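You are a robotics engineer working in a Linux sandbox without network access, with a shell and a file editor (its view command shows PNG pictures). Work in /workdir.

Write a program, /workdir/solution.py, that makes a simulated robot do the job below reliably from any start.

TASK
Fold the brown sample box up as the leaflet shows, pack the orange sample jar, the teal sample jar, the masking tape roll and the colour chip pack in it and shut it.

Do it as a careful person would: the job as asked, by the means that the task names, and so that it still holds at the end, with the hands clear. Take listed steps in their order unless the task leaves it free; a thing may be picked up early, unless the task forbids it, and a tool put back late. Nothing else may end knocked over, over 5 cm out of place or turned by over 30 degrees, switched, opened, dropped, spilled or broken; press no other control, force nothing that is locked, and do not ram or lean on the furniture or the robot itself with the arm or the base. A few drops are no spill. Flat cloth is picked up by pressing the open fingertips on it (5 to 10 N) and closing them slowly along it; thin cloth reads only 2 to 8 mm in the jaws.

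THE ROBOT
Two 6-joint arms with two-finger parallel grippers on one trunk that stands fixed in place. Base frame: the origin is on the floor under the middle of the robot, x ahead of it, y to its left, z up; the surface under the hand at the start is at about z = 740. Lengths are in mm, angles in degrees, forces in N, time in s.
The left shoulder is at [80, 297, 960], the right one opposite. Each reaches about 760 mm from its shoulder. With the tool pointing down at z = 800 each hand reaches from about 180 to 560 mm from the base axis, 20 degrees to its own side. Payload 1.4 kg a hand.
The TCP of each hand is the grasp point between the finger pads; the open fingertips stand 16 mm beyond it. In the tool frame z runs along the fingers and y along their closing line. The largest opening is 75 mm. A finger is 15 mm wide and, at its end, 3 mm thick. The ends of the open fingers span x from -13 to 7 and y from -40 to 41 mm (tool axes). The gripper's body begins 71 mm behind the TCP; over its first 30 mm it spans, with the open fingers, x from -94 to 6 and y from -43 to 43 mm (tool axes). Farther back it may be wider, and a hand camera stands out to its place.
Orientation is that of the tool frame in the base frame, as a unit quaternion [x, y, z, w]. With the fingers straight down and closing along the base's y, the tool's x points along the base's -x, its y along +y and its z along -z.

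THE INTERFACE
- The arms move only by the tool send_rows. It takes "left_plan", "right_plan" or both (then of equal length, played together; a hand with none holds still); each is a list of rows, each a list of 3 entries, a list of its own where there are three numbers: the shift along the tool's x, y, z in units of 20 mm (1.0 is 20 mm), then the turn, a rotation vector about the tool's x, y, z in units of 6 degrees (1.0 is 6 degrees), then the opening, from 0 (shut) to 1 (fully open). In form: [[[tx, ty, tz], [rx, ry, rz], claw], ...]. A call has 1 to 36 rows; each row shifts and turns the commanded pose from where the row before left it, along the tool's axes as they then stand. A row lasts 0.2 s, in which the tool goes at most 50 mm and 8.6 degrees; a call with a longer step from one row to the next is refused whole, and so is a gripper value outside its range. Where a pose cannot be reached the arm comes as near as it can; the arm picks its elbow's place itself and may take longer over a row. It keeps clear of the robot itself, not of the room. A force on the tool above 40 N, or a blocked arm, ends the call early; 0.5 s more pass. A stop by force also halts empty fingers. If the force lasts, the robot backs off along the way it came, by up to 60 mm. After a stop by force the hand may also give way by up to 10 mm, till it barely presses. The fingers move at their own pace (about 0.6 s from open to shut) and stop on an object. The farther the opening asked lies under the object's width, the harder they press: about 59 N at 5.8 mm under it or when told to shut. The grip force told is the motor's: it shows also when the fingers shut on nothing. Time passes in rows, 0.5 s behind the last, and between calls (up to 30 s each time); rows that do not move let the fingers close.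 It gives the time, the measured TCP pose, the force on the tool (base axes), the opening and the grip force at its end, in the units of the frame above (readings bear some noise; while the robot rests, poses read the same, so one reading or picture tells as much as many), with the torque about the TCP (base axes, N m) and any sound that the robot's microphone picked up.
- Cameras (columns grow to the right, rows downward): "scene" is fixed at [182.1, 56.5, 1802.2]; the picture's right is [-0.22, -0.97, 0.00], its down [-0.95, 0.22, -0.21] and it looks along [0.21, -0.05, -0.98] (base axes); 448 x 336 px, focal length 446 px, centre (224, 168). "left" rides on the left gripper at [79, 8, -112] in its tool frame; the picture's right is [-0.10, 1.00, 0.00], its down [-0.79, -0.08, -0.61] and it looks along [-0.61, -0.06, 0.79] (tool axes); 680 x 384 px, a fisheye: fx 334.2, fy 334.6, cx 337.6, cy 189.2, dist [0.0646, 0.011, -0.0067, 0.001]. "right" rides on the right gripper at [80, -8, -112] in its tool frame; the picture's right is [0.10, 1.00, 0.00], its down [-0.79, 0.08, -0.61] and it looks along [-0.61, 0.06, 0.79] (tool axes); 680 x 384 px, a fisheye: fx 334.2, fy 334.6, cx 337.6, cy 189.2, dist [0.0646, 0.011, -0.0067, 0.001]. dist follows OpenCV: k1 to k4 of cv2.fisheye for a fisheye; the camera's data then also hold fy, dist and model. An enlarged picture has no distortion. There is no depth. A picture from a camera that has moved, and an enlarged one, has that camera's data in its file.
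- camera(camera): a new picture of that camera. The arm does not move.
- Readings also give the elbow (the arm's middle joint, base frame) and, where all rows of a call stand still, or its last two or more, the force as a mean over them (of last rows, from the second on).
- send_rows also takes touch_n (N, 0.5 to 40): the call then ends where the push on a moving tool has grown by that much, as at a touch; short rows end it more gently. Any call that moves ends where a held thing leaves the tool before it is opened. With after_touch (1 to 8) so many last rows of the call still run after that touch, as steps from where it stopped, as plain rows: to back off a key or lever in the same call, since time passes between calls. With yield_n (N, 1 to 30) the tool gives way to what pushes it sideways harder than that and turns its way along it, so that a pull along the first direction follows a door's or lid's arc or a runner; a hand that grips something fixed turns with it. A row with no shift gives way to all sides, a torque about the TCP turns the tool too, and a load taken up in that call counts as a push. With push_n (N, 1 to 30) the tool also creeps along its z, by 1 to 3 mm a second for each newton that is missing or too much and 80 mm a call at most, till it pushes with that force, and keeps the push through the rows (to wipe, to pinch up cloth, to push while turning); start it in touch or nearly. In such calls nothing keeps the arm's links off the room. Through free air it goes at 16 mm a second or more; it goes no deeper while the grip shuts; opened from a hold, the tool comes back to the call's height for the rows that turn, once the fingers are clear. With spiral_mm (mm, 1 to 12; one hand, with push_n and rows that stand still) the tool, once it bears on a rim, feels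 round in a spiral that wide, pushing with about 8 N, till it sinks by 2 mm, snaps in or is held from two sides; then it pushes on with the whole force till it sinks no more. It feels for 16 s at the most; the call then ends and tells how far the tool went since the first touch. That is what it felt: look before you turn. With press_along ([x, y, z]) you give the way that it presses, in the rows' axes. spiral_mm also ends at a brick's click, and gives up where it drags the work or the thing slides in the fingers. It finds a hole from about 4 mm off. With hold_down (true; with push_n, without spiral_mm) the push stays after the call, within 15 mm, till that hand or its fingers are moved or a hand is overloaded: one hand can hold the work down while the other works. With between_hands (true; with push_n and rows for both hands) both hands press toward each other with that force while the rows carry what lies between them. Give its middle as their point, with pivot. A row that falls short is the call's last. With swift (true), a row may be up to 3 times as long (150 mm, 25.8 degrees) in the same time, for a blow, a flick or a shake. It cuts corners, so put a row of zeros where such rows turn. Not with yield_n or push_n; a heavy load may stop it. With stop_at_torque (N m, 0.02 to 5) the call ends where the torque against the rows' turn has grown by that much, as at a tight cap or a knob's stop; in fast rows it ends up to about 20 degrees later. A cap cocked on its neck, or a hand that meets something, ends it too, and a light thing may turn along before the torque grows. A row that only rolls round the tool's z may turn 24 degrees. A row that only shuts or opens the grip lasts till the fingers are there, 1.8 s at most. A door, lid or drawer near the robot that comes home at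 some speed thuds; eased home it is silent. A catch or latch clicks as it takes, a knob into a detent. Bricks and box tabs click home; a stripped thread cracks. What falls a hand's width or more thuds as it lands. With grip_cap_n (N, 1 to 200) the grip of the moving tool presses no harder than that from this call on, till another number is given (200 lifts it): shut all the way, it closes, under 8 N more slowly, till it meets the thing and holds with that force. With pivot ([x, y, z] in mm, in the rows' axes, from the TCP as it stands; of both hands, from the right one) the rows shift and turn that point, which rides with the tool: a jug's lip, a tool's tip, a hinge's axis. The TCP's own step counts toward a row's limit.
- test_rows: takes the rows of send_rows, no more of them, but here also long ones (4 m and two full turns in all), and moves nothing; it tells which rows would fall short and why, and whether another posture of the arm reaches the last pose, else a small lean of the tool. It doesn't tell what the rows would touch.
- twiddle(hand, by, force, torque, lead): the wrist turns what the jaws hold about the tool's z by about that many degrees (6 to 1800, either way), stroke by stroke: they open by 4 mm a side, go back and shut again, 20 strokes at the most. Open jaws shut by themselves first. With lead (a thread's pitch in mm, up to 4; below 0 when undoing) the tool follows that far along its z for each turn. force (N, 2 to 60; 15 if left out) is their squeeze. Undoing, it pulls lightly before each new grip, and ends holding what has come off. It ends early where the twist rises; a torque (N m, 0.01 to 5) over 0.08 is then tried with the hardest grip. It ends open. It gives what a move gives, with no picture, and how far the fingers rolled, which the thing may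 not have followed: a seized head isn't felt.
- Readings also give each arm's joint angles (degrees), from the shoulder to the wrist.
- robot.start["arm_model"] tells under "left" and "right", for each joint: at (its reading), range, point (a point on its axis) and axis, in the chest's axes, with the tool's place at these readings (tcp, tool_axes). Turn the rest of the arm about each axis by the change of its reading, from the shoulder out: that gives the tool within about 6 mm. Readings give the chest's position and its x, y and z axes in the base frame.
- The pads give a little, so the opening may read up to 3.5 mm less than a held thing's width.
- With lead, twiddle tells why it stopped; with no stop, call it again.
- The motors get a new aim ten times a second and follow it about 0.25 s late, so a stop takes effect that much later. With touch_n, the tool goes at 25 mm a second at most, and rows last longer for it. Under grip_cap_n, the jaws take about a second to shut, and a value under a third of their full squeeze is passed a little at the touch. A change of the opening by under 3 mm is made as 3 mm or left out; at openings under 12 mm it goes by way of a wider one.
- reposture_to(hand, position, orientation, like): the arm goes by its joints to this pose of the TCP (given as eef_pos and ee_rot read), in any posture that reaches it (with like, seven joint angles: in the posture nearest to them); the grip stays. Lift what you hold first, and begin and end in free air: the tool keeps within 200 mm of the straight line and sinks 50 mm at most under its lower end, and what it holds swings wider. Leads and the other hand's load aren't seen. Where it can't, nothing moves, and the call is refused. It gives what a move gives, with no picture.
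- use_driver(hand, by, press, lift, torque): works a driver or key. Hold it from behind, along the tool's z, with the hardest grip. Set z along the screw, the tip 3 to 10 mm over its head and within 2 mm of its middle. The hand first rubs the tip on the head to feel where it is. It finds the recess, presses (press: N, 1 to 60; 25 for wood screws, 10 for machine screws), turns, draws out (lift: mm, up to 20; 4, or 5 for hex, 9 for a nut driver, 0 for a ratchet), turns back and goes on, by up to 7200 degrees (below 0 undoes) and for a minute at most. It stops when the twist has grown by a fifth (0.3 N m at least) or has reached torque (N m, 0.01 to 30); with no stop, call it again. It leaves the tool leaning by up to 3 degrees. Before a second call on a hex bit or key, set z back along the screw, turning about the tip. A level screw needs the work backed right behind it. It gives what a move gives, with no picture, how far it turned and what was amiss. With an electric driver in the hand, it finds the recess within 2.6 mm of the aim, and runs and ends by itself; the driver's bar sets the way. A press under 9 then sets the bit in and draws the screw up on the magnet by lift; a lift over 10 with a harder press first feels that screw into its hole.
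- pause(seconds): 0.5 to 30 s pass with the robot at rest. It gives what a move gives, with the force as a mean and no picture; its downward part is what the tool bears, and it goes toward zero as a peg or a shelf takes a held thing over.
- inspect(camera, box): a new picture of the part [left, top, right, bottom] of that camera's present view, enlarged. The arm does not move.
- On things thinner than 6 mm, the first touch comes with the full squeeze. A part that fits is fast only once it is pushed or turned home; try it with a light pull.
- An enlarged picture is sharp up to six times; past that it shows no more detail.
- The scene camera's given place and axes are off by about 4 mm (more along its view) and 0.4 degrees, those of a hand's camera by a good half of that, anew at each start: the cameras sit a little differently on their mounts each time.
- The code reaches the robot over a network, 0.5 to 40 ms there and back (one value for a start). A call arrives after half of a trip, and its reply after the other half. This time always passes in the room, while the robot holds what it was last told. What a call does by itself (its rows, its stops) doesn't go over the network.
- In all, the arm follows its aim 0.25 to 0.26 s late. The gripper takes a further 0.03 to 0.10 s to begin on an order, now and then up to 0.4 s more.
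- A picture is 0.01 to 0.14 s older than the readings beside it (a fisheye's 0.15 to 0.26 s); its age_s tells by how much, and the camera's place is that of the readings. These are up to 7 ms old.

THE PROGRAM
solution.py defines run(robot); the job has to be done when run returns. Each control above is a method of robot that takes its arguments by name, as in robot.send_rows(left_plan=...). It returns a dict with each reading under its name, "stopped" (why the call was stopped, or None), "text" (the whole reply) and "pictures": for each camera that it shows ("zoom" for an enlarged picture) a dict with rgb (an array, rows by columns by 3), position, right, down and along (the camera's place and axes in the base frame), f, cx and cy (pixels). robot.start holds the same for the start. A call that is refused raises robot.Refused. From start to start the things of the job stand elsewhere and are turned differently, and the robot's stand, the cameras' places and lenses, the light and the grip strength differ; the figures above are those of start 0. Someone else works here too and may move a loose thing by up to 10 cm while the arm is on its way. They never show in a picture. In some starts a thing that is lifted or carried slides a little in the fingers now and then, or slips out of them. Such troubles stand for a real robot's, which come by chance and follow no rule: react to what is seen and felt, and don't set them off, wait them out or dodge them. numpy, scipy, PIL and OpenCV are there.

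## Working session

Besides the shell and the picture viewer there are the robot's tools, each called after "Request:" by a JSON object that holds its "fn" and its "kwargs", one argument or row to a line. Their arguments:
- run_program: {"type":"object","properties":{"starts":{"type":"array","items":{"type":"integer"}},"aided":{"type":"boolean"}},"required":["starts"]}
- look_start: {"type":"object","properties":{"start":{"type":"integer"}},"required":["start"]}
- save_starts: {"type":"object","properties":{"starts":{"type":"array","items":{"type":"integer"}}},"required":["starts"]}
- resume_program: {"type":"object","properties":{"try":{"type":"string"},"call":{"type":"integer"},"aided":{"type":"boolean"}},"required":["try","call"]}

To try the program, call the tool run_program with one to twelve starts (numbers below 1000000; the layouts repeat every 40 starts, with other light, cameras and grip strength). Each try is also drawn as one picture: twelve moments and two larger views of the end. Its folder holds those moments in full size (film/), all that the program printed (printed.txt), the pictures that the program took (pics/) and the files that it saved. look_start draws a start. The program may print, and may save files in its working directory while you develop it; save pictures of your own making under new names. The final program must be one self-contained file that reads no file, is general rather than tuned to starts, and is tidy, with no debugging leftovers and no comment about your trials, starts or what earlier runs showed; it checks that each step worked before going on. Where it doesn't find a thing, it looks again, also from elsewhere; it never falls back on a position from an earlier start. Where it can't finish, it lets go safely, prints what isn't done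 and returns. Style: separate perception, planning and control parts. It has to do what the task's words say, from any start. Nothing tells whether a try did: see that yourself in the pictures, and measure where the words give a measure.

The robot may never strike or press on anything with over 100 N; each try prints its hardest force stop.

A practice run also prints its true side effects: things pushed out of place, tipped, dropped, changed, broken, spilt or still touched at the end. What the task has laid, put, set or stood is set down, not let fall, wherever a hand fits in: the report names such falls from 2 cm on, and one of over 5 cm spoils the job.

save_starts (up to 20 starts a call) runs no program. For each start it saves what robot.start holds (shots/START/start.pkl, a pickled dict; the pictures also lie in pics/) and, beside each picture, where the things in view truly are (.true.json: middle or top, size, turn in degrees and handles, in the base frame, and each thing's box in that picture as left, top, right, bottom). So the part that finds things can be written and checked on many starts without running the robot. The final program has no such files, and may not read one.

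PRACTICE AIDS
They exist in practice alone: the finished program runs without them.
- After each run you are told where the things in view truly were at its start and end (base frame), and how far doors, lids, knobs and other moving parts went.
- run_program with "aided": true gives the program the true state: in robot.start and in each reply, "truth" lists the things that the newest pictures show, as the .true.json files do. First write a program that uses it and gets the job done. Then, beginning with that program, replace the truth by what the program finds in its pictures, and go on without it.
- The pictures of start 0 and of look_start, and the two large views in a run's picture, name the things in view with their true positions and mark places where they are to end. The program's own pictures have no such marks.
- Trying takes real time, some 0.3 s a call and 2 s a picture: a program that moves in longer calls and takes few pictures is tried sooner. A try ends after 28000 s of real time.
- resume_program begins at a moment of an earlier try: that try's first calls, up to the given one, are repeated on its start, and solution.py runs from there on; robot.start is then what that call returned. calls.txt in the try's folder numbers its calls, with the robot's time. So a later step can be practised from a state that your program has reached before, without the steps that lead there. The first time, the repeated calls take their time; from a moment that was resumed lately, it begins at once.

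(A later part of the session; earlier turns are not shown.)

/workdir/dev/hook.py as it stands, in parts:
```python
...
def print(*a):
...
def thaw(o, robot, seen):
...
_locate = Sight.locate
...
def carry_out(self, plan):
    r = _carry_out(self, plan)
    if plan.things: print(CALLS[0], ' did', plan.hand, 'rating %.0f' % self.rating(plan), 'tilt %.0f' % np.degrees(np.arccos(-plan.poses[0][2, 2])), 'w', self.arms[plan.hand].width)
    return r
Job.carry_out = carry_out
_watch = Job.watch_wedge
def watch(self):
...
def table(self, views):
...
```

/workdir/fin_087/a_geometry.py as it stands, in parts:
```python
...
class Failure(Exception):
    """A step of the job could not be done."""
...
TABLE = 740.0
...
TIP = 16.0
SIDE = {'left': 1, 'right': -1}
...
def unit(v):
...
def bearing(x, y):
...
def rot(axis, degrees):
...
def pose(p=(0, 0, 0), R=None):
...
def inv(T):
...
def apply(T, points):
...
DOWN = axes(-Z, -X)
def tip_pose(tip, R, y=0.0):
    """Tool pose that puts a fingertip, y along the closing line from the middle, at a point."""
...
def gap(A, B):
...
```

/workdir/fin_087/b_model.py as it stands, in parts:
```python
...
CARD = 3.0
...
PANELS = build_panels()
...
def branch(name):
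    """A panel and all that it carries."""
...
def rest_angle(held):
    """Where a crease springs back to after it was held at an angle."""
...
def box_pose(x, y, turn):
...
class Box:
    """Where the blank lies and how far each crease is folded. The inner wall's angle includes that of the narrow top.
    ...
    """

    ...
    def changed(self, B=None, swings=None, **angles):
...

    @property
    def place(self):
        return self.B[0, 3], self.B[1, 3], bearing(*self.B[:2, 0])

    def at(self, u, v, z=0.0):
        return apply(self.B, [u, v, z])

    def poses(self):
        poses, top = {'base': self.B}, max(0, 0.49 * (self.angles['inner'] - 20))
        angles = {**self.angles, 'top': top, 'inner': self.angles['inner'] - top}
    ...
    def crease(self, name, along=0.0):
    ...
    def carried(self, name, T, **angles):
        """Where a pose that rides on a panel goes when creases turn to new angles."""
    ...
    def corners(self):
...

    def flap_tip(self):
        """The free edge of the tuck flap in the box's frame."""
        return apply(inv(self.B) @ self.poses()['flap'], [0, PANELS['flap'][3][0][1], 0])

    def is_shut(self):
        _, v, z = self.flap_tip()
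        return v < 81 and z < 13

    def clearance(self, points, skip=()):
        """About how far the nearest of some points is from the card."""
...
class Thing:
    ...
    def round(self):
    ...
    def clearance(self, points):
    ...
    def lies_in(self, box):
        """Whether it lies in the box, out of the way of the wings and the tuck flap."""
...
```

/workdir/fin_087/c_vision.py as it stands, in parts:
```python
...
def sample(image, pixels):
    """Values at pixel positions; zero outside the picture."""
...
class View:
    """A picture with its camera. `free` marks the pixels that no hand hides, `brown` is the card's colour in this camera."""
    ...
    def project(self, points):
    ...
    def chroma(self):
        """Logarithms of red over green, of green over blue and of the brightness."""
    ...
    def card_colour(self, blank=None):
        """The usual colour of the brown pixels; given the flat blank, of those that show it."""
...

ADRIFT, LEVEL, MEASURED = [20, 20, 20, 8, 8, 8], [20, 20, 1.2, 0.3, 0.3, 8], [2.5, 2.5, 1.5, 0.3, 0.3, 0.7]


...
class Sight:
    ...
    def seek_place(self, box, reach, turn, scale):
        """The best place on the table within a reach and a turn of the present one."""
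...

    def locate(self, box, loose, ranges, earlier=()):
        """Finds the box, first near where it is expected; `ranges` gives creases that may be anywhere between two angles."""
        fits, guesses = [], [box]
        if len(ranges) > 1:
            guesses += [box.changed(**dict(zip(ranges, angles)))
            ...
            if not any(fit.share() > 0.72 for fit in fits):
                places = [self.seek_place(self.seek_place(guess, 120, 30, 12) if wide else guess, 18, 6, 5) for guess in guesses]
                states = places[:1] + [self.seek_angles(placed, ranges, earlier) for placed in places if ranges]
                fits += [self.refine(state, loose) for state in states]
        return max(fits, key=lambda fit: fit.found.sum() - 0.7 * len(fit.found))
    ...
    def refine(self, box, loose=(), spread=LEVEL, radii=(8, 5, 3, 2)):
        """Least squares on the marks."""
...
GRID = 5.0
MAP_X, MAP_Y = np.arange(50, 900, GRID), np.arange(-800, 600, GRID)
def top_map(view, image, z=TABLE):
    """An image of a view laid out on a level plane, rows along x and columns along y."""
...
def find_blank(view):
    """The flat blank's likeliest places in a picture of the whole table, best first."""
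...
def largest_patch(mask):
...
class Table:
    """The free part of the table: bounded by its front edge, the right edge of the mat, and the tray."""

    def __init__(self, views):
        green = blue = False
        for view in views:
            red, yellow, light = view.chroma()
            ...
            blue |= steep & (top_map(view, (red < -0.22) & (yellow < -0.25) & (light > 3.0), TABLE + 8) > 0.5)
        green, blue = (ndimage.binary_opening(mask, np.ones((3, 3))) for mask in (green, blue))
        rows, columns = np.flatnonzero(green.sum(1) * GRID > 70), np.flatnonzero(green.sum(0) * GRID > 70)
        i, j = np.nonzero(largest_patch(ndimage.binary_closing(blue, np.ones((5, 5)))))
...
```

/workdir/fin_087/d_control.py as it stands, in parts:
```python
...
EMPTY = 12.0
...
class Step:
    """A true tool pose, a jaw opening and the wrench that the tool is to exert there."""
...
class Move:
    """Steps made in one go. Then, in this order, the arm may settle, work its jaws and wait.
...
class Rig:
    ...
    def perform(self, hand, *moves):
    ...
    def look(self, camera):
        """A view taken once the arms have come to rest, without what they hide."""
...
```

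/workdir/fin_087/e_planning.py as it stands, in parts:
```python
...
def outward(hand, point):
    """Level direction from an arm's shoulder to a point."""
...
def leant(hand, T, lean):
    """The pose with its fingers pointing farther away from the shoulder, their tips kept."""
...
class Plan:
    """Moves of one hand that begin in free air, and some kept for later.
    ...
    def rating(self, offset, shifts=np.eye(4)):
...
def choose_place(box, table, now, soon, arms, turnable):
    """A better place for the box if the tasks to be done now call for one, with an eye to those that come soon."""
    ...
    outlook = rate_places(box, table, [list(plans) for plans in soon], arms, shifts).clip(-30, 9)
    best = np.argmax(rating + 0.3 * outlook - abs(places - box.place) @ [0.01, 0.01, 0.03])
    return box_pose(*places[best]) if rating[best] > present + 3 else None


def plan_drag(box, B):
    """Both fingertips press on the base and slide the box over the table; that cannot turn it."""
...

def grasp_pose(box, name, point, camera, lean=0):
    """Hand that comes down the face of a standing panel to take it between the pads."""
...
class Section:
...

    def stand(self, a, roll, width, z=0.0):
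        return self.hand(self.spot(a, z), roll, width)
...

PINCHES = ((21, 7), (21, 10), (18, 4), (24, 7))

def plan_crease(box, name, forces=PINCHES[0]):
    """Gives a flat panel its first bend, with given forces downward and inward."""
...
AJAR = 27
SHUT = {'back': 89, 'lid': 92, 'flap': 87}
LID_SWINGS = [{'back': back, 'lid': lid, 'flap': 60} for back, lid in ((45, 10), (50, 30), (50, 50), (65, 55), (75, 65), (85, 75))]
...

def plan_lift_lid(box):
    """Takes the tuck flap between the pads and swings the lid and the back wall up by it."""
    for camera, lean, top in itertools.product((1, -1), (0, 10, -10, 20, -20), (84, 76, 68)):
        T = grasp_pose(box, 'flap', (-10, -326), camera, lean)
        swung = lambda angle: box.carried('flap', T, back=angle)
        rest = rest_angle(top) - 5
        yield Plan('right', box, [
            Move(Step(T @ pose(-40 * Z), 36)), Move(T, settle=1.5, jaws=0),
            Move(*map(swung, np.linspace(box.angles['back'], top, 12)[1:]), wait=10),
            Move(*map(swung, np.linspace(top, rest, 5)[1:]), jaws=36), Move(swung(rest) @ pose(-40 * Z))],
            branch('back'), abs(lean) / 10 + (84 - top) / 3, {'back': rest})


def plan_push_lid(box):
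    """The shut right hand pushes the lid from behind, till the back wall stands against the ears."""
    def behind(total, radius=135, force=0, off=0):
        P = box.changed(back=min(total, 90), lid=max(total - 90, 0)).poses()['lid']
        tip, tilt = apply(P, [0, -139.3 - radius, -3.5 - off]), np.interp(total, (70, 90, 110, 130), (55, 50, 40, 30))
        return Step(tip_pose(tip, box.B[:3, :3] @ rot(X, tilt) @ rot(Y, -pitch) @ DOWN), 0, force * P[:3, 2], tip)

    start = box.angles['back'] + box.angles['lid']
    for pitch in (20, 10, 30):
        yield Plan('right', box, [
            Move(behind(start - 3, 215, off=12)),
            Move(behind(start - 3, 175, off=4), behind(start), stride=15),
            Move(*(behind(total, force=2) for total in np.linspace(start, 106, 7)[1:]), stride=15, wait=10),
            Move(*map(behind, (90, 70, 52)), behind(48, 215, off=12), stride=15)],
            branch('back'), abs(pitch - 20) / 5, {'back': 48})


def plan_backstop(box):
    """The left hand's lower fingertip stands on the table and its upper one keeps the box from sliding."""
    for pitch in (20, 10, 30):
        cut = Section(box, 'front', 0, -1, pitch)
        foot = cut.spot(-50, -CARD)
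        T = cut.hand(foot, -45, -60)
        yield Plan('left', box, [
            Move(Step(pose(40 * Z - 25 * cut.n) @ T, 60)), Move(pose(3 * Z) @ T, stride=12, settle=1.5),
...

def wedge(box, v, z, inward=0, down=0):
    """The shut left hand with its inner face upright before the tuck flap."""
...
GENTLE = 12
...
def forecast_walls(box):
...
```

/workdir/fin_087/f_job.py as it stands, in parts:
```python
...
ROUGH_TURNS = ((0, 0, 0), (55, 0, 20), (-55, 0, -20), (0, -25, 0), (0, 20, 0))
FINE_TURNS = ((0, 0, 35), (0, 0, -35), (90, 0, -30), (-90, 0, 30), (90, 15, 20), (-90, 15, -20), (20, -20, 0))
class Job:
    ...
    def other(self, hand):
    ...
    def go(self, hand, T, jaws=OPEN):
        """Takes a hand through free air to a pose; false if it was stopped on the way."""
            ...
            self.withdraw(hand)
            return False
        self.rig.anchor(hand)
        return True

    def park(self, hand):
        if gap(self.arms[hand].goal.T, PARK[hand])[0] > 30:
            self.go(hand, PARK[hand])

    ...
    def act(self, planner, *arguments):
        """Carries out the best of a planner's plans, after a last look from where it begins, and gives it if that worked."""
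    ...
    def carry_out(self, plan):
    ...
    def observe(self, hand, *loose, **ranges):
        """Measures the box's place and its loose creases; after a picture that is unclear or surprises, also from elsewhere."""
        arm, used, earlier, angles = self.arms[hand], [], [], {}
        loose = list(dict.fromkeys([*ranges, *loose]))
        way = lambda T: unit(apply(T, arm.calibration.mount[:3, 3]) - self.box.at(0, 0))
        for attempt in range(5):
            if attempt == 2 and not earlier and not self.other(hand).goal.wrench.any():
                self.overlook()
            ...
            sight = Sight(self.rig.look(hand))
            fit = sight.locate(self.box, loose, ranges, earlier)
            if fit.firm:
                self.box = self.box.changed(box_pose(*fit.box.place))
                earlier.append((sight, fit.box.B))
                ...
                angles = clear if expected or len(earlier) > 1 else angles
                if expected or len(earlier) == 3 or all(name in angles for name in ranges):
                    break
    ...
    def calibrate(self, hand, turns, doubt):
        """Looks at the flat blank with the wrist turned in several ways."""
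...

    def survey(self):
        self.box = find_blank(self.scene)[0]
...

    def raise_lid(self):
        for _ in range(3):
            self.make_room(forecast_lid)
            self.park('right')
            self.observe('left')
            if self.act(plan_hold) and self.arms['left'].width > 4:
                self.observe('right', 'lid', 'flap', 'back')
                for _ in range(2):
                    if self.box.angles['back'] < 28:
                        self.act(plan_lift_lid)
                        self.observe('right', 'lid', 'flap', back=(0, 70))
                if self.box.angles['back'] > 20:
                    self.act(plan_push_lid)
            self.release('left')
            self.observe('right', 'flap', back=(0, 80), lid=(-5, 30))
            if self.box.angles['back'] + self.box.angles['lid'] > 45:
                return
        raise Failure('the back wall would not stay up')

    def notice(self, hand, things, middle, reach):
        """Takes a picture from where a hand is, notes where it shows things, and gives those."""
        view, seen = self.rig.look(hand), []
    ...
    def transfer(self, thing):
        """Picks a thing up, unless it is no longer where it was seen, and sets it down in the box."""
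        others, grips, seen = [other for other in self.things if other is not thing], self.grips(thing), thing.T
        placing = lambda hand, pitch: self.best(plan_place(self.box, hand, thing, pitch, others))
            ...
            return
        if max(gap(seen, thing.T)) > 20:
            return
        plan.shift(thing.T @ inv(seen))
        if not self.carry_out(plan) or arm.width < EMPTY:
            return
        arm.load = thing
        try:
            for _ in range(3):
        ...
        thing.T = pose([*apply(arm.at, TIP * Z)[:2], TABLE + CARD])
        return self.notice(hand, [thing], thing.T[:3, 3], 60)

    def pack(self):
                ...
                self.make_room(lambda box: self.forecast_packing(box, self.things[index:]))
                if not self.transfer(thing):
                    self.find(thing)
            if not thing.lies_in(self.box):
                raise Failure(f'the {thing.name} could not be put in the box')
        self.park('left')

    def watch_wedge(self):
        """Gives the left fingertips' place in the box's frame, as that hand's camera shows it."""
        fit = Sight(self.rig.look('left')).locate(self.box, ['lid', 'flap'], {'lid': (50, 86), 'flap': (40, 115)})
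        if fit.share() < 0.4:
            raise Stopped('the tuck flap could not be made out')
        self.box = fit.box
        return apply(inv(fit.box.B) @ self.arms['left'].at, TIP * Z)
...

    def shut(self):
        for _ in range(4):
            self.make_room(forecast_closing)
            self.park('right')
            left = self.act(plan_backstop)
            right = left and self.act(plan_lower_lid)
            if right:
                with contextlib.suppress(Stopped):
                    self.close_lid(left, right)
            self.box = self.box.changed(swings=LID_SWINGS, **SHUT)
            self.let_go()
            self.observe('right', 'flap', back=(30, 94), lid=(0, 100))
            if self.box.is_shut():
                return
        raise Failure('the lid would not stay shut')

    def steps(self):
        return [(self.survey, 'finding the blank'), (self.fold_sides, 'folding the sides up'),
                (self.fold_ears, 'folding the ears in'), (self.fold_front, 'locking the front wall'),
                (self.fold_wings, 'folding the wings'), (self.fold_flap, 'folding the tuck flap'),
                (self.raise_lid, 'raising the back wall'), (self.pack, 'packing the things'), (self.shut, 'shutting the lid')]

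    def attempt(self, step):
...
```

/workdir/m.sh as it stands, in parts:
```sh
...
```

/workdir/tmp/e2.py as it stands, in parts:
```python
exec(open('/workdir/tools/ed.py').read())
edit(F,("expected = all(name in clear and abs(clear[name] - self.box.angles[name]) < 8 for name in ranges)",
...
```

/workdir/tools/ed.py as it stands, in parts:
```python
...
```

```bash
cd /workdir && cat > tmp/e.py <<'EOF'
exec(open('tools/ed.py').read())
edit(E,
("PINCHES = ((21, 7), (21, 10), (18, 4), (24, 7))","PINCHES = ((24, 6.5), (26, 7), (21, 7), (24, 4))"),
("""    best = np.argmax(rating + 0.3 * outlook - abs(places - box.place) @ [0.01, 0.01, 0.03])
    return box_pose(*places[best]) if rating[best] > present + 3 else None""",
"""    change = abs(places - box.place)
    best = np.argmax(rating + 0.3 * outlook - change @ [0.01, 0.01, 0.03])
    return box_pose(*places[best]) if rating[best] > present + 3 and np.any(change[best] > [5, 5, 2]) else None"""),
(between(E,'def plan_drag','def grasp_pose'),'''def plan_drag(box, B, hand='right', spots=((0, 0), (-25, -25), (-25, 25))):
    """Both fingertips press on the blank and slide it over the table; that cannot turn it."""
    shift, press = B[:3, 3] - box.B[:3, 3], 14
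    slide = 0.62 * press * shift / (np.linalg.norm(shift) + 3)
    for spot, yaw, lean in itertools.product(spots, (0, 90, 180, -90), (0, 20)):
        point = box.at(*spot, CARD / 2)
        R = box.B[:3, :3] @ rot(Z, yaw) @ DOWN
        R = max((R @ rot(Y, way * lean) for way in (1, -1)), key=lambda R: R[:, 2] @ outward(hand, point))
        first, last = tip_pose(point, R), tip_pose(point + shift, R)
        pushed = lambda T, force, dwell=0: Step(T, None, force - press * Z, apply(T, TIP * Z), dwell=dwell)
        yield Plan(hand, box, [
            Move(Step(pose(65 * Z) @ first, 60)),
            Move(pose(4 * Z) @ first, settle=2),
            Move(pushed(first, 0), lead=0),
            Move(pushed(first, slide), pushed(last, slide, 2), stride=12),
            Move(pushed(last, 0), last, pose(65 * Z) @ last)], list(PANELS), cost=lean / 5)


def plan_lift_cloth(box, spot):
    """Pinches up a cloth that lies on the blank. The later moves lay it down again."""
    for yaw, lean in itertools.product((0, 25, -25), (0, 12, 24)):
        T = leant('right', tip_pose(spot, rot(Z, yaw + bearing(*outward('right', spot)[:2])) @ DOWN), lean)
        above = lambda height, jaws=None: Step(pose(height * Z) @ T, jaws)
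        yield Plan('right', box, [
            Move(above(80, 50)), Move(above(6), stride=15, settle=2),
            Move(Step(T, None, -6 * Z, spot), lead=0, jaws=0, grip=GENTLE), Move(T, above(70), stride=12)],
            list(PANELS), lean / 6 + abs(yaw) / 25, later=[Move(above(8), stride=12, jaws=50), Move(above(80), stride=15)])


'''),
(between(E,'def plan_lift_lid','def plan_backstop'),'''def plan_lift_lid(box):
    """Takes the tuck flap between the pads and swings the back wall up by it, pulling so that the lid stays straight."""
    hinge = box.crease('back')[0]
    for camera, lean, top in itertools.product((1, -1), (0, 10, -10, 20, -20), (72, 66)):
        T = grasp_pose(box, 'flap', (-10, -326), camera, lean)

        def swung(angle, pull=3.5):
            P = box.carried('flap', T, back=angle, lid=box.angles['lid'] * (1 - angle / top / 2))
            return Step(P, None, pull * unit(P[:3, 3] - hinge))

        rest = rest_angle(top) - 5
        yield Plan('right', box, [
            Move(Step(T @ pose(-40 * Z), 36)), Move(T, settle=1.5, jaws=0),
            Move(*map(swung, np.linspace(box.angles['back'], top, 12)[1:]), wait=10),
            Move(*map(swung, np.linspace(top, rest, 5)[1:], (3, 2, 1, 0)), jaws=36), Move(swung(rest, 0).T @ pose(-40 * Z))],
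            branch('back'), abs(lean) / 10 + (72 - top) / 3, {'back': rest})


def plan_push_lid(box):
    """The shut right hand pushes the lid from behind, ever nearer to its crease, till the back wall stands against the ears."""
    def behind(total, force=0, radius=None, off=0):
        P = box.changed(back=min(total, 90), lid=max(total - 90, 0)).poses()['lid']
        tip = apply(P, [0, -139.3 - (radius or np.interp(total, (50, 80), (135, 100))), -3.5 - off])
        tilt = np.interp(total, (70, 90, 110), (55, 50, 40))
        return Step(tip_pose(tip, box.B[:3, :3] @ rot(X, tilt) @ rot(Y, -pitch) @ DOWN), 0, force * P[:3, 2], tip)

    start = box.angles['back'] + box.angles['lid']
    for pitch in (20, 10, 30):
        yield Plan('right', box, [
            Move(behind(start - 3, 0, 215, 12)),
            Move(behind(start - 3, 0, 175, 4), behind(start), stride=15),
            Move(*(behind(total, 2.5) for total in np.linspace(start, 104, 7)[1:]), stride=15, wait=10),
            Move(*map(behind, (90, 70, 50)), behind(44, 0, 215, 12), stride=15)],
            branch('back'), abs(pitch - 20) / 5, {'back': 40})


'''),
("""def wedge(box, v, z,""",'''def plan_press_lid(box):
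    """The shut right hand presses the lid home behind its tuck flap."""
    spot = apply(box.poses()['lid'], [0, -280, -CARD / 2])
    home = box.at(0, 54, 48)
    for yaw, lean in itertools.product((0, 90, -90), (0, 15)):
        R = leant('right', pose(spot, box.B[:3, :3] @ rot(Z, yaw) @ DOWN), lean)[:3, :3]
        T = tip_pose(home, R)
        yield Plan('right', box, [Move(Step(tip_pose(spot + 60 * Z, R), 0)), Move(tip_pose(spot + 8 * Z, R)),
                                  Move(Step(T, 0, -7 * Z, home), stride=8, wait=5), Move(T, pose(70 * Z) @ T, stride=12)],
                   list(PANELS), lean / 5, SHUT)


def wedge(box, v, z,'''),
("SHUT = {'back': 89, 'lid': 92, 'flap': 87}","SHUT = {'back': 88, 'lid': 93, 'flap': 86}"),
)
edit(B,
('''    def flap_tip(self):
        """The free edge of the tuck flap in the box's frame."""
        return apply(inv(self.B) @ self.poses()['flap'], [0, PANELS['flap'][3][0][1], 0])

    def is_shut(self):
        _, v, z = self.flap_tip()
        return v < 81 and z < 13
''','''    @property
    def opening(self):
        """By how many degrees the lid is raised from lying on the walls."""
        return 180 - self.angles['back'] - self.angles['lid']

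    def covers(self, points):
        """Which points lie over the flat blank."""
        return np.array([self.clearance(point[None]) < 0 for point in np.c_[points, np.full(len(points), self.B[2, 3])]], bool)
'''))
edit(C,
('''    def locate(self, box, loose, ranges, earlier=()):
        """Finds the box, first near where it is expected; `ranges` gives creases that may be anywhere between two angles."""
        fits, guesses = [], [box]
''','''    def locate(self, box, loose, ranges, earlier=(), held=False):
        """Finds the box, first near where it is expected; `ranges` gives creases that may be anywhere between two angles.

        A box that a hand holds cannot have turned.
        """
        fits, guesses, turn = [], [box], 1 if held else 6
'''),
("""                places = [self.seek_place(self.seek_place(guess, 120, 30, 12) if wide else guess, 18, 6, 5) for guess in guesses]
""","""                places = [self.seek_place(self.seek_place(guess, 20 * turn + 10, 5 * turn, 12) if wide else guess, 18, turn, 5)
                          for guess in guesses]
"""),
("fits += [self.refine(state, loose) for state in states]","fits += [self.refine(state, loose, HELD if held else LEVEL) for state in states]"),
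("""ADRIFT, LEVEL, MEASURED = [20, 20, 20, 8, 8, 8], [20, 20, 1.2, 0.3, 0.3, 8], [2.5, 2.5, 1.5, 0.3, 0.3, 0.7]
""","""ADRIFT = [20, 20, 20, 8, 8, 8]
LEVEL = [20, 20, 1.2, 0.3, 0.3, 8]
HELD = [8, 8, 1.2, 0.3, 0.3, 0.5]
MEASURED = [2.5, 2.5, 1.5, 0.3, 0.3, 0.7]
"""),
('''    """The free part of the table: bounded by its front edge, the right edge of the mat, and the tray."""

    def __init__(self, views):
        green = blue = False
''','''    """The free part of the table: bounded by its front edge, the right edge of the mat, the tray and the yellow cloth."""

    def __init__(self, views):
        green = blue = False
        votes = 0
'''),
('''        green, blue = (ndimage.binary_opening(mask, np.ones((3, 3))) for mask in (green, blue))
''','''            votes += steep * top_map(view, 2.0 * ((yellow > 0.9) & (red < 0.5) & (light > 3.0)) - 1, TABLE + 10)
        green, blue, cloth = (ndimage.binary_opening(mask, np.ones((3, 3))) for mask in (green, blue, votes > 0.5))
        self.cloth = np.argwhere(largest_patch(cloth)) * GRID + [MAP_X[0], MAP_Y[0]]
'''),
)
edit(F,
('''        arm, used, earlier, angles = self.arms[hand], [], [], {}
''','''        arm, used, earlier, angles = self.arms[hand], [], [], {}
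        held = self.other(hand).goal.wrench.any()
'''),
("if attempt == 2 and not earlier and not self.other(hand).goal.wrench.any():","if attempt == 2 and not earlier and not held:"),
("fit = sight.locate(self.box, loose, ranges, earlier)\n            if fit.firm:\n","fit = sight.locate(self.box, loose, ranges, earlier, held)\n            if fit.firm:\n                steady = gap(fit.box.B, self.box.B)[1] < 5\n"),
("                if expected or len(earlier) == 3 or all(name in angles for name in ranges):","                if steady and (expected or all(name in angles for name in ranges)) or len(earlier) == 3:"),
(between(F,'    def survey','    def stand'),'''    def draw_out(self):
        """If the cloth lies on the blank, the right hand holds it up while the left one slides the blank from under it."""
        over = self.table.cloth[self.box.covers(self.table.cloth)]
        if len(over) * GRID ** 2 < 500:
            return
        B = choose_place(self.box, self.table, forecast_walls(self.box), [], self.arms, False)
        self.calibrate('left', ROUGH_TURNS, 2)
        self.park('left')
        for spot in over[np.argsort(np.linalg.norm(over - over.mean(0), axis=1))[[0, len(over) // 4, len(over) // 2]]]:
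            lift = self.best(plan_lift_cloth(self.box, np.r_[spot, TABLE + CARD]))
            if self.go('right', lift.steps[0].T, lift.steps[0].jaws) and self.carry_out(lift) and self.arms['right'].width > 1:
                break
        try:
            if B is not None and self.act(plan_drag, B, 'left', ((0, 40), (0, 110), (0, 165))):
                self.box = self.box.changed(B)
            self.park('left')
        finally:
            self.rig.perform('right', *lift.later)
        self.observe('right')

    def survey(self):
        self.box = find_blank(self.scene)[0]
        self.park('left')
        views = self.calibrate('right', ROUGH_TURNS, 12)
        if len(self.arms['right'].calibration.samples) < 3:
            for hand in SIDE:
                self.park(hand)
            self.box = find_blank(self.rig.look('scene'))[0]
            views += self.calibrate('right', ROUGH_TURNS, 12)
        self.park('right')
        self.table = Table(views + [self.scene, self.rig.look('scene')])
        self.scene.brown = self.scene.card_colour(find_blank(self.scene)[0])
        self.draw_out()
        self.make_room(forecast_walls, lambda box: [plan_crease(box, 'near')])
        self.calibrate('right', FINE_TURNS, 5)
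        self.park('right')
        self.calibrate('left', ROUGH_TURNS + FINE_TURNS[:4], 2)
        self.park('left')
        if min(len(arm.calibration.samples) for arm in self.arms.values()) < 4:
            raise Failure('the blank could not be made out')
        self.observe('right')

'''),
(between(F,'    def raise_lid','    def notice'),'''    def raise_lid(self):
        """Creases the back wall up to the ears; till the lid is shut, it springs half way back."""
        for _ in range(3):
            self.make_room(forecast_lid)
            self.park('right')
            self.observe('left')
            if self.act(plan_hold) and self.arms['left'].width > 4:
                self.observe('right', 'lid', 'flap', 'back')
                for _ in range(2):
                    if self.box.angles['back'] < 23:
                        self.act(plan_lift_lid)
                        self.observe('right', 'flap', back=(0, 70), lid=(-5, 40))
                if self.box.angles['back'] > 15:
                    self.act(plan_push_lid)
            self.release('left')
            self.observe('right', 'flap', back=(0, 80), lid=(-5, 40))
            if self.box.angles['back'] > 33:
                return
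        raise Failure('the back wall would not stay up')

'''),
('''        """Picks a thing up, unless it is no longer where it was seen, and sets it down in the box."""
''','''        """Picks a thing up, unless it is no longer where it was, and sets it down in the box; true if it is still in sight."""
'''),
('''            return
        if max(gap(seen, thing.T)) > 20:
            return
        plan.shift(thing.T @ inv(seen))
        if not self.carry_out(plan) or arm.width < EMPTY:
            return
''','''            return False
        if max(gap(seen, thing.T)) > 25:
            return True
        plan.shift(thing.T @ inv(seen))
        if not self.carry_out(plan) or arm.width < EMPTY:
            return False
'''),
("        return self.notice(hand, [thing], thing.T[:3, 3], 60)","        return bool(self.notice(hand, [thing], thing.T[:3, 3], 60))"),
('''                if not self.transfer(thing):
                    self.find(thing)
            if not thing.lies_in(self.box):
                raise Failure(f'the {thing.name} could not be put in the box')
        self.park('left')
''','''                if not self.transfer(thing):
                    self.find(thing)
        self.park('left')
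        self.observe('right')
        seen = self.notice('right', self.things, self.box.at(0, 0), 80)
        for thing in self.things:
            if thing not in seen:
                self.find(thing)
            if not thing.lies_in(self.box):
                raise Failure(f'the {thing.name} could not be put in the box')
        self.park('left')
'''),
(between(F,'    def shut','    def steps'),'''    def shut(self):
        """Only the tuck flap's grip on the front wall keeps the lid down, so a lid that stays nearly shut needs just a push."""
        for _ in range(5):
            nearly = self.box.opening < 18
            if nearly:
                self.act(plan_press_lid)
            else:
                self.make_room(forecast_closing)
                self.park('right')
                left = self.act(plan_backstop)
                right = left and self.act(plan_lower_lid)
                if right:
                    with contextlib.suppress(Stopped):
                        self.close_lid(left, right)
            self.box = self.box.changed(swings=LID_SWINGS, **SHUT)
            self.let_go()
            self.observe('right', 'flap', back=(30, 94), lid=(0, 100))
            if self.box.opening < (8 if nearly else 2):
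                return
        raise Failure('the lid would not stay shut')

'''),
)
edit(H,
("def locate(self, box, loose, ranges, earlier=()):\n    fit = _locate(self, box, loose, ranges, earlier);","def locate(self, box, loose, ranges, earlier=(), held=False):\n    fit = _locate(self, box, loose, ranges, earlier, held);"),
("_watch = Job.watch_wedge","Box.flap_tip = lambda self: apply(inv(self.B) @ self.poses()['flap'], [0, PANELS['flap'][3][0][1], 0])\n_watch = Job.watch_wedge"),
)
EOF
python3 tmp/e.py && ./m.sh "STOP=None" && cat > tmp/cl.py <<'EOF'
exec(open('tools/f.py').read())
import os
for p in sorted(glob.glob('runs/08[57]_*')):
    if not os.path.exists(p+'/table.pkl'): continue
    views=thaw(pickle.load(open(p+'/table.pkl','rb')),None,{})
    t=Table(views); run,st=os.path.basename(p).split('_start')
    box=[f for f in fits(run,'start'+st) if f['kind']=='flat'][3]['fit'].box; box=Box(box_pose(*box.place))
    t0=time.time(); o=t.cloth[box.covers(t.cloth)]
    print(p,len(t.cloth)*25,'x min-edge',t.cloth[:,0].min()-t.edge if len(t.cloth) else None,'over',len(o)*25,o.mean(0) if len(o) else '','%.1f'%(time.time()-t0))
    if len(o)>20:
        arms={h:type('A',(),dict(calibration=type('C',(),dict(offset=np.zeros(6)))))() for h in SIDE}
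        B=choose_place(box,t,forecast_walls(box),[],arms,False); print(box.place,Box(B).place)
        for pl in (plan_lift_cloth(box,np.r_[o.mean(0),TABLE+CARD]),plan_drag(box,B,'left',((0,40),(0,110),(0,165)))):
            print([round(float(x.rating(np.zeros(6)))) for x in pl])
EOF
python3 tmp/cl.py
```

```text
runs/085_start0 5600 x min-edge 355.0 over 5600 [ 594.3 -270.6] 0.1
(np.float64(481.46705787237386), np.float64(-88.73522396858019), np.float64(24.77875921052225)) (np.float64(340.0), np.float64(-90.0), np.float64(24.77875921052225))
[-186, -32, 8, -176, -3, 7, -176, -3, 7]
[-110, -75, -166, -166, -38, -79, -172, 8, -34, -76, -158, -155, -74, -113, 12, -4, -44, -76, -149, -142, -104, -141, 2, -55]
runs/085_start26 8200 x min-edge 430.0 over 0  0.1
runs/085_start33 13225 x min-edge 360.0 over 1700 [ 564.9 -315.4] 0.2
(np.float64(386.9617185255589), np.float64(-110.49697458914687), np.float64(14.643871379310344)) (np.float64(370.0), np.float64(-130.0), np.float64(14.643871379310344))
[-99, 10, 8, -88, 9, 7, -88, 9, 7]
[12, -3, -131, -129, 7, -25, -44, 8, 12, -39, -118, -112, 3, -42, 12, 8, 12, -55, -105, -94, -20, -56, 12, 8]
runs/085_start5 8100 x min-edge 395.0 over 0  0.1
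runs/087_start41 4850 x min-edge 385.0 over 875 [ 566.9 -504.7] 0.1
(np.float64(365.2947412188609), np.float64(-296.6833092041591), np.float64(19.04749620498067)) (np.float64(330.0), np.float64(-310.0), np.float64(19.04749620498067))
[-220, -66, 8, -210, -55, 7, -210, -55, 7]
[-354, -318, -201, -193, -315, -316, -459, -198, -152, -113, -187, -190, -109, -134, -254, -32, -71, -76, -185, -187, -109, -154, -94, -50]
runs/087_start43 12275 x min-edge 360.0 over 0  0.2
runs/087_start47 21850 x min-edge 375.0 over 0  0.3
runs/087_start52 7750 x min-edge 370.0 over 0  0.1
runs/087_start54 7300 x min-edge 365.0 over 2350 [ 627.6 -377.3] 0.1
(np.float64(448.2411766501628), np.float64(-165.04799223967294), np.float64(21.406885415800513)) (np.float64(400.0), np.float64(-170.0), np.float64(21.406885415800513))
[-297, -142, 8, -287, -132, 7, -287, -132, 7]
[-193, -107, -155, -156, -106, -45, -268, -3, 4, -28, -147, -146, 10, -32, -73, 8, 12, -53, -139, -135, 2, -55, 12, 8]
runs/087_start60 4625 x min-edge 365.0 over 0  0.1
runs/087_start63 4150 x min-edge 390.0 over 0  0.1
runs/087_start78 15425 x min-edge 355.0 over 0  0.2
```

```bash
cd /workdir && cat > tmp/cl2.py <<'EOF'
exec(open('tools/f.py').read())
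ims=[]
for run,st in (('085',0),('087',54),('085',33),('087',41)):
    views=thaw(pickle.load(open(f'runs/{run}_start{st}/table.pkl','rb')),None,{})
    t=Table(views); box=[f for f in fits(run,'start%d'%st) if f['kind']=='flat'][3]['fit'].box; box=Box(box_pose(*box.place))
    v=views[-1]; im=np.dstack([top_map(v,v.rgb[...,k].astype(float),TABLE+5) for k in (2,1,0)]).astype(np.uint8)
    im=cv2.resize(im,None,fx=3,fy=3)
    for p in t.cloth: cv2.circle(im,(int((p[1]-MAP_Y[0])/5*3+1),int((p[0]-MAP_X[0])/5*3+1)),0,(0,0,255),-1)
    for p in box.corners(): cv2.circle(im,(int((p[1]-MAP_Y[0])/5*3+1),int((p[0]-MAP_X[0])/5*3+1)),1,(255,0,0),-1)
    ims.append(im[::-1,::-1][:400,330:740])
    r,y,l=v.chroma(); px=v.project(np.c_[t.cloth,np.full(len(t.cloth),750)]); print(st,[np.percentile(sample(x,px),[5,50,95]).round(2).tolist() for x in (r,y,l)])
cv2.imwrite('tmp/s.png',np.hstack(ims))
EOF
python3 tmp/cl2.py
```

```text
0 [[0.2, 0.21, 0.24], [0.87, 1.07, 1.13], [4.24, 4.51, 4.6]]
54 [[-0.0, 0.18, 0.21], [0.01, 1.0, 1.15], [3.89, 4.58, 4.76]]
33 [[0.19, 0.21, 0.23], [0.96, 1.07, 1.15], [4.24, 4.42, 4.58]]
41 [[0.15, 0.17, 0.19], [0.96, 1.08, 1.19], [4.35, 4.6, 4.75]]
```

View /workdir/tmp/s.png

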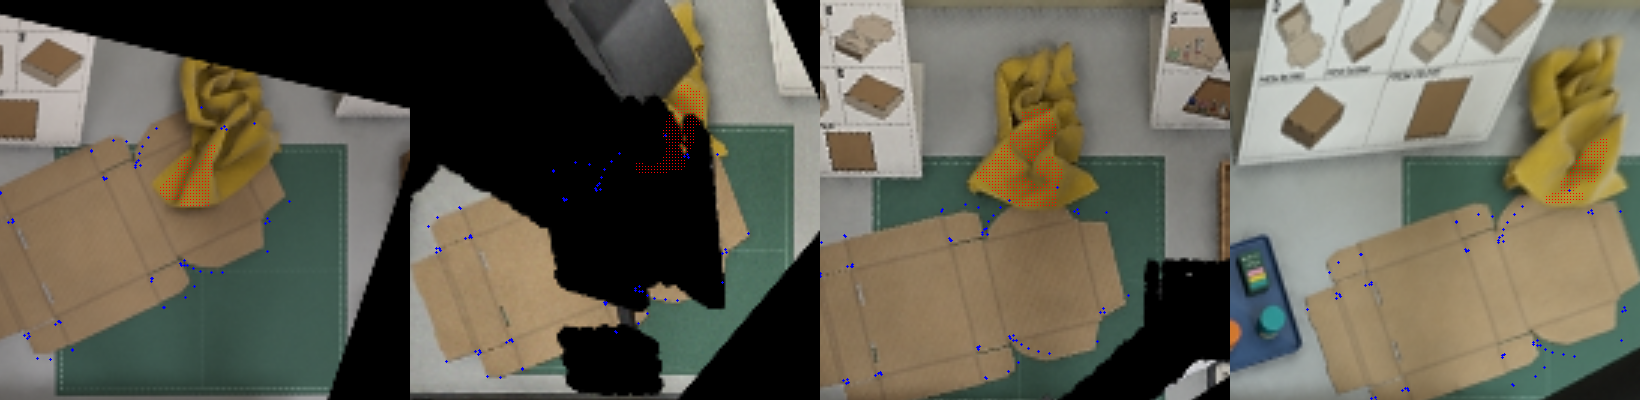

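```bash
cd /workdir && sed -i 's/(yellow > 0.9) & (red < 0.5) & (light > 3.0)/(yellow > 0.68) \& (red < 0.45) \& (light > 3.0)/' fin/c_vision.py && sed -n 1,25p tools/layouts.py && sed -n '/def load/,/^def [a-z]*(.*):$/p' tools/v.py | head -20; cat > tmp/cl.py <<'EOF'
exec(open('tools/f.py').read())
import os
for p in sorted(glob.glob('runs/08[57]_*')):
    if not os.path.exists(p+'/table.pkl'): continue
    views=thaw(pickle.load(open(p+'/table.pkl','rb')),None,{})
    t=Table(views); run,st=os.path.basename(p).split('_start')
    box=Box([f for f in fits(run,'start'+st) if f['kind']=='flat'][3]['truth'][0])
    o=t.cloth[box.covers(t.cloth)]
    print(p,len(t.cloth)*25,'x min-edge',t.cloth[:,0].min()-t.edge if len(t.cloth) else None,'over',len(o)*25,o.mean(0) if len(o) else '')
out=[]
for s in range(40):
    d=pickle.load(open(f'shots/{s}/start.pkl','rb')); v=View(d['pictures']['scene'])
    tr=json.load(open(glob.glob(f'shots/{s}/pics/*scene.true.json')[0])); tr=tr if isinstance(tr,list) else tr['things']
    b=[x for x in tr if x['name']=='brown sample box'][0]; box=Box(box_pose(*b['centre'][:2],b['yaw']-180))
    r,y,l=v.chroma(); c=largest_patch(top_map(v,1.0*((y>0.68)&(r<0.45)&(l>3)),TABLE+10)>0.5); c=np.argwhere(c)*GRID+[MAP_X[0],MAP_Y[0]]
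    out.append((s,len(c)*25,int(box.covers(c).sum()*25) if len(c) else 0))
print(sorted(out,key=lambda e:-e[2]))
EOF
python3 tmp/cl.py
```

```text
import json,glob,numpy as np
def layout(n):
    o={}
    for f in glob.glob(f'/workdir/shots/{n}/pics/*.true.json'):
        d=json.load(open(f)); d=d if isinstance(d,list) else d.get('things',d)
        for t in d: o[t['name']]=t
    return o
if __name__=='__main__':
    for n in range(40):
        o=layout(n); b=o['brown sample box']; t=o.get('picking tray'); s=o.get('folded teal t-shirt')
        items=[o[k]['centre'] for k in o if 'jar' in k and 'goal' not in k or k in('masking tape roll','colour chip pack')]
        print(n,'box',b['centre'][:2],round(b['yaw']%360-180),'tray',t and (t['centre'][:2],t['yaw']),'edge',s and round((s['centre'][0]-217-47)/50)*50+47,'min item y',min(i[1] for i in items),len(items))
    print(o.keys()); print(o['picking tray'])
def load(run): return pickle.load(open(glob.glob(f'/workdir/runs/{run}*')[0]+'/log.pkl','rb'))
def tcp(st,h): return pose(st[h+'_eef_pos'],Rotation.from_quat(st[h+'_ee_rot']).as_matrix())
NAMES = {'right side': 'near', 'left side': 'far', 'front wall': 'front', 'wall top': 'top', 'inner wall': 'inner', 'back wall': 'back', 'lid': 'lid', 'tuck flap': 'flap'}
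def myname(n): n=n.replace('brown sample box ',''); return NAMES.get(n) or n.replace('right', 'near').replace('left', 'far').replace('lid wing', 'wing').replace('lid ', '')
def overlay(view,box,fit=None):
runs/085_start0 31850 x min-edge 350.0 over 17325 [ 620.6 -306.8]
runs/085_start26 26700 x min-edge 380.0 over 0 
runs/085_start33 31150 x min-edge 355.0 over 1650 [ 560.  -323.3]
runs/085_start5 21800 x min-edge 390.0 over 0 
runs/087_start41 11575 x min-edge 480.0 over 0 
runs/087_start43 29050 x min-edge 360.0 over 0 
runs/087_start47 31725 x min-edge 370.0 over 400 [ 658.1 -378.1]
runs/087_start52 23825 x min-edge 370.0 over 0 
runs/087_start54 28725 x min-edge 360.0 over 5300 [ 632.9 -357.8]
runs/087_start60 15325 x min-edge 400.0 over 0 
runs/087_start63 22650 x min-edge 385.0 over 750 [ 571.2 -455.3]
runs/087_start78 32900 x min-edge 355.0 over 0 
[(0, 27250, 17125), (37, 34325, 9975), (17, 33725, 6875), (14, 28775, 4025), (16, 33725, 3500), (18, 35000, 2700), (10, 27900, 2325), (25, 31575, 2275), (1, 34500, 2200), (8, 37225, 1875), (33, 32525, 1775), (6, 35200, 1325), (23, 29000, 1100), (29, 30175, 950), (28, 32925, 700), (20, 28325, 525), (32, 32725, 400), (31, 32825, 300), (9, 33375, 150), (19, 28650, 25), (2, 32350, 0), (3, 36150, 0), (4, 32200, 0), (5, 22250, 0), (7, 17875, 0), (11, 32575, 0), (12, 27150, 0), (13, 34800, 0), (15, 28975, 0), (21, 31275, 0), (22, 34075, 0), (24, 16900, 0), (26, 27150, 0), (27, 34875, 0), (30, 17175, 0), (34, 33725, 0), (35, 34325, 0), (36, 31750, 0), (38, 30400, 0), (39, 30125, 0)]
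```

```bash
cd /workdir && cat > tmp/e.py <<'EOF'
exec(open('tools/ed.py').read())
edit(C,("np.argwhere(largest_patch(cloth)) * GRID","np.argwhere(cloth) * GRID"))
edit(E,("def plan_drag(box, B, hand='right', spots=((0, 0), (-25, -25), (-25, 25))):","def plan_drag(box, B, hand='right'):"),
("    for spot, yaw, lean in itertools.product(spots, (0, 90, 180, -90), (0, 20)):\n        point = box.at(*spot, CARD / 2)",
 "    spots = ((0, 0), (-25, -25), (-25, 25)) if hand == 'right' else ((0, 40), (0, 110), (0, 165))\n    for spot, yaw, lean in itertools.product(spots, (0, 90, 180, -90), (0, 20)):\n        point = box.at(*spot, CARD / 2)"))
edit(F,(between(F,'    def draw_out','    def survey'),'''    def draw_out(self):
        """If much of the cloth lies on the blank, the right hand holds it up while the left one slides the blank from under it."""
        over = self.table.cloth[self.box.covers(self.table.cloth)]
        B = choose_place(self.box, self.table, forecast_walls(self.box), [], self.arms, False) if len(over) * GRID ** 2 > 4500 else None
        if B is None or self.rating(self.best(plan_drag(self.box, B, 'left'))) < 0:
            return
        self.calibrate('left', ROUGH_TURNS, 2)
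        self.park('left')
        for spot in over[np.argsort(np.linalg.norm(over - over.mean(0), axis=1))[[0, len(over) // 8, len(over) // 4]]]:
            lift = self.best(plan_lift_cloth(self.box, np.r_[spot, TABLE + CARD]))
            if self.go('right', lift.steps[0].T, lift.steps[0].jaws) and self.carry_out(lift) and self.arms['right'].width > 1:
                try:
                    if self.act(plan_drag, B, 'left'):
                        self.box = self.box.changed(B)
                    self.park('left')
                finally:
                    self.rig.perform('right', *lift.later)
                return self.observe('right')

'''))
edit(H,("    if plan.things: print","    if plan.things or plan.later and len(plan.later) == 2: print"))
EOF
python3 tmp/e.py && ./m.sh "STOP='fold_sides'"
```

```text
(no output)
```

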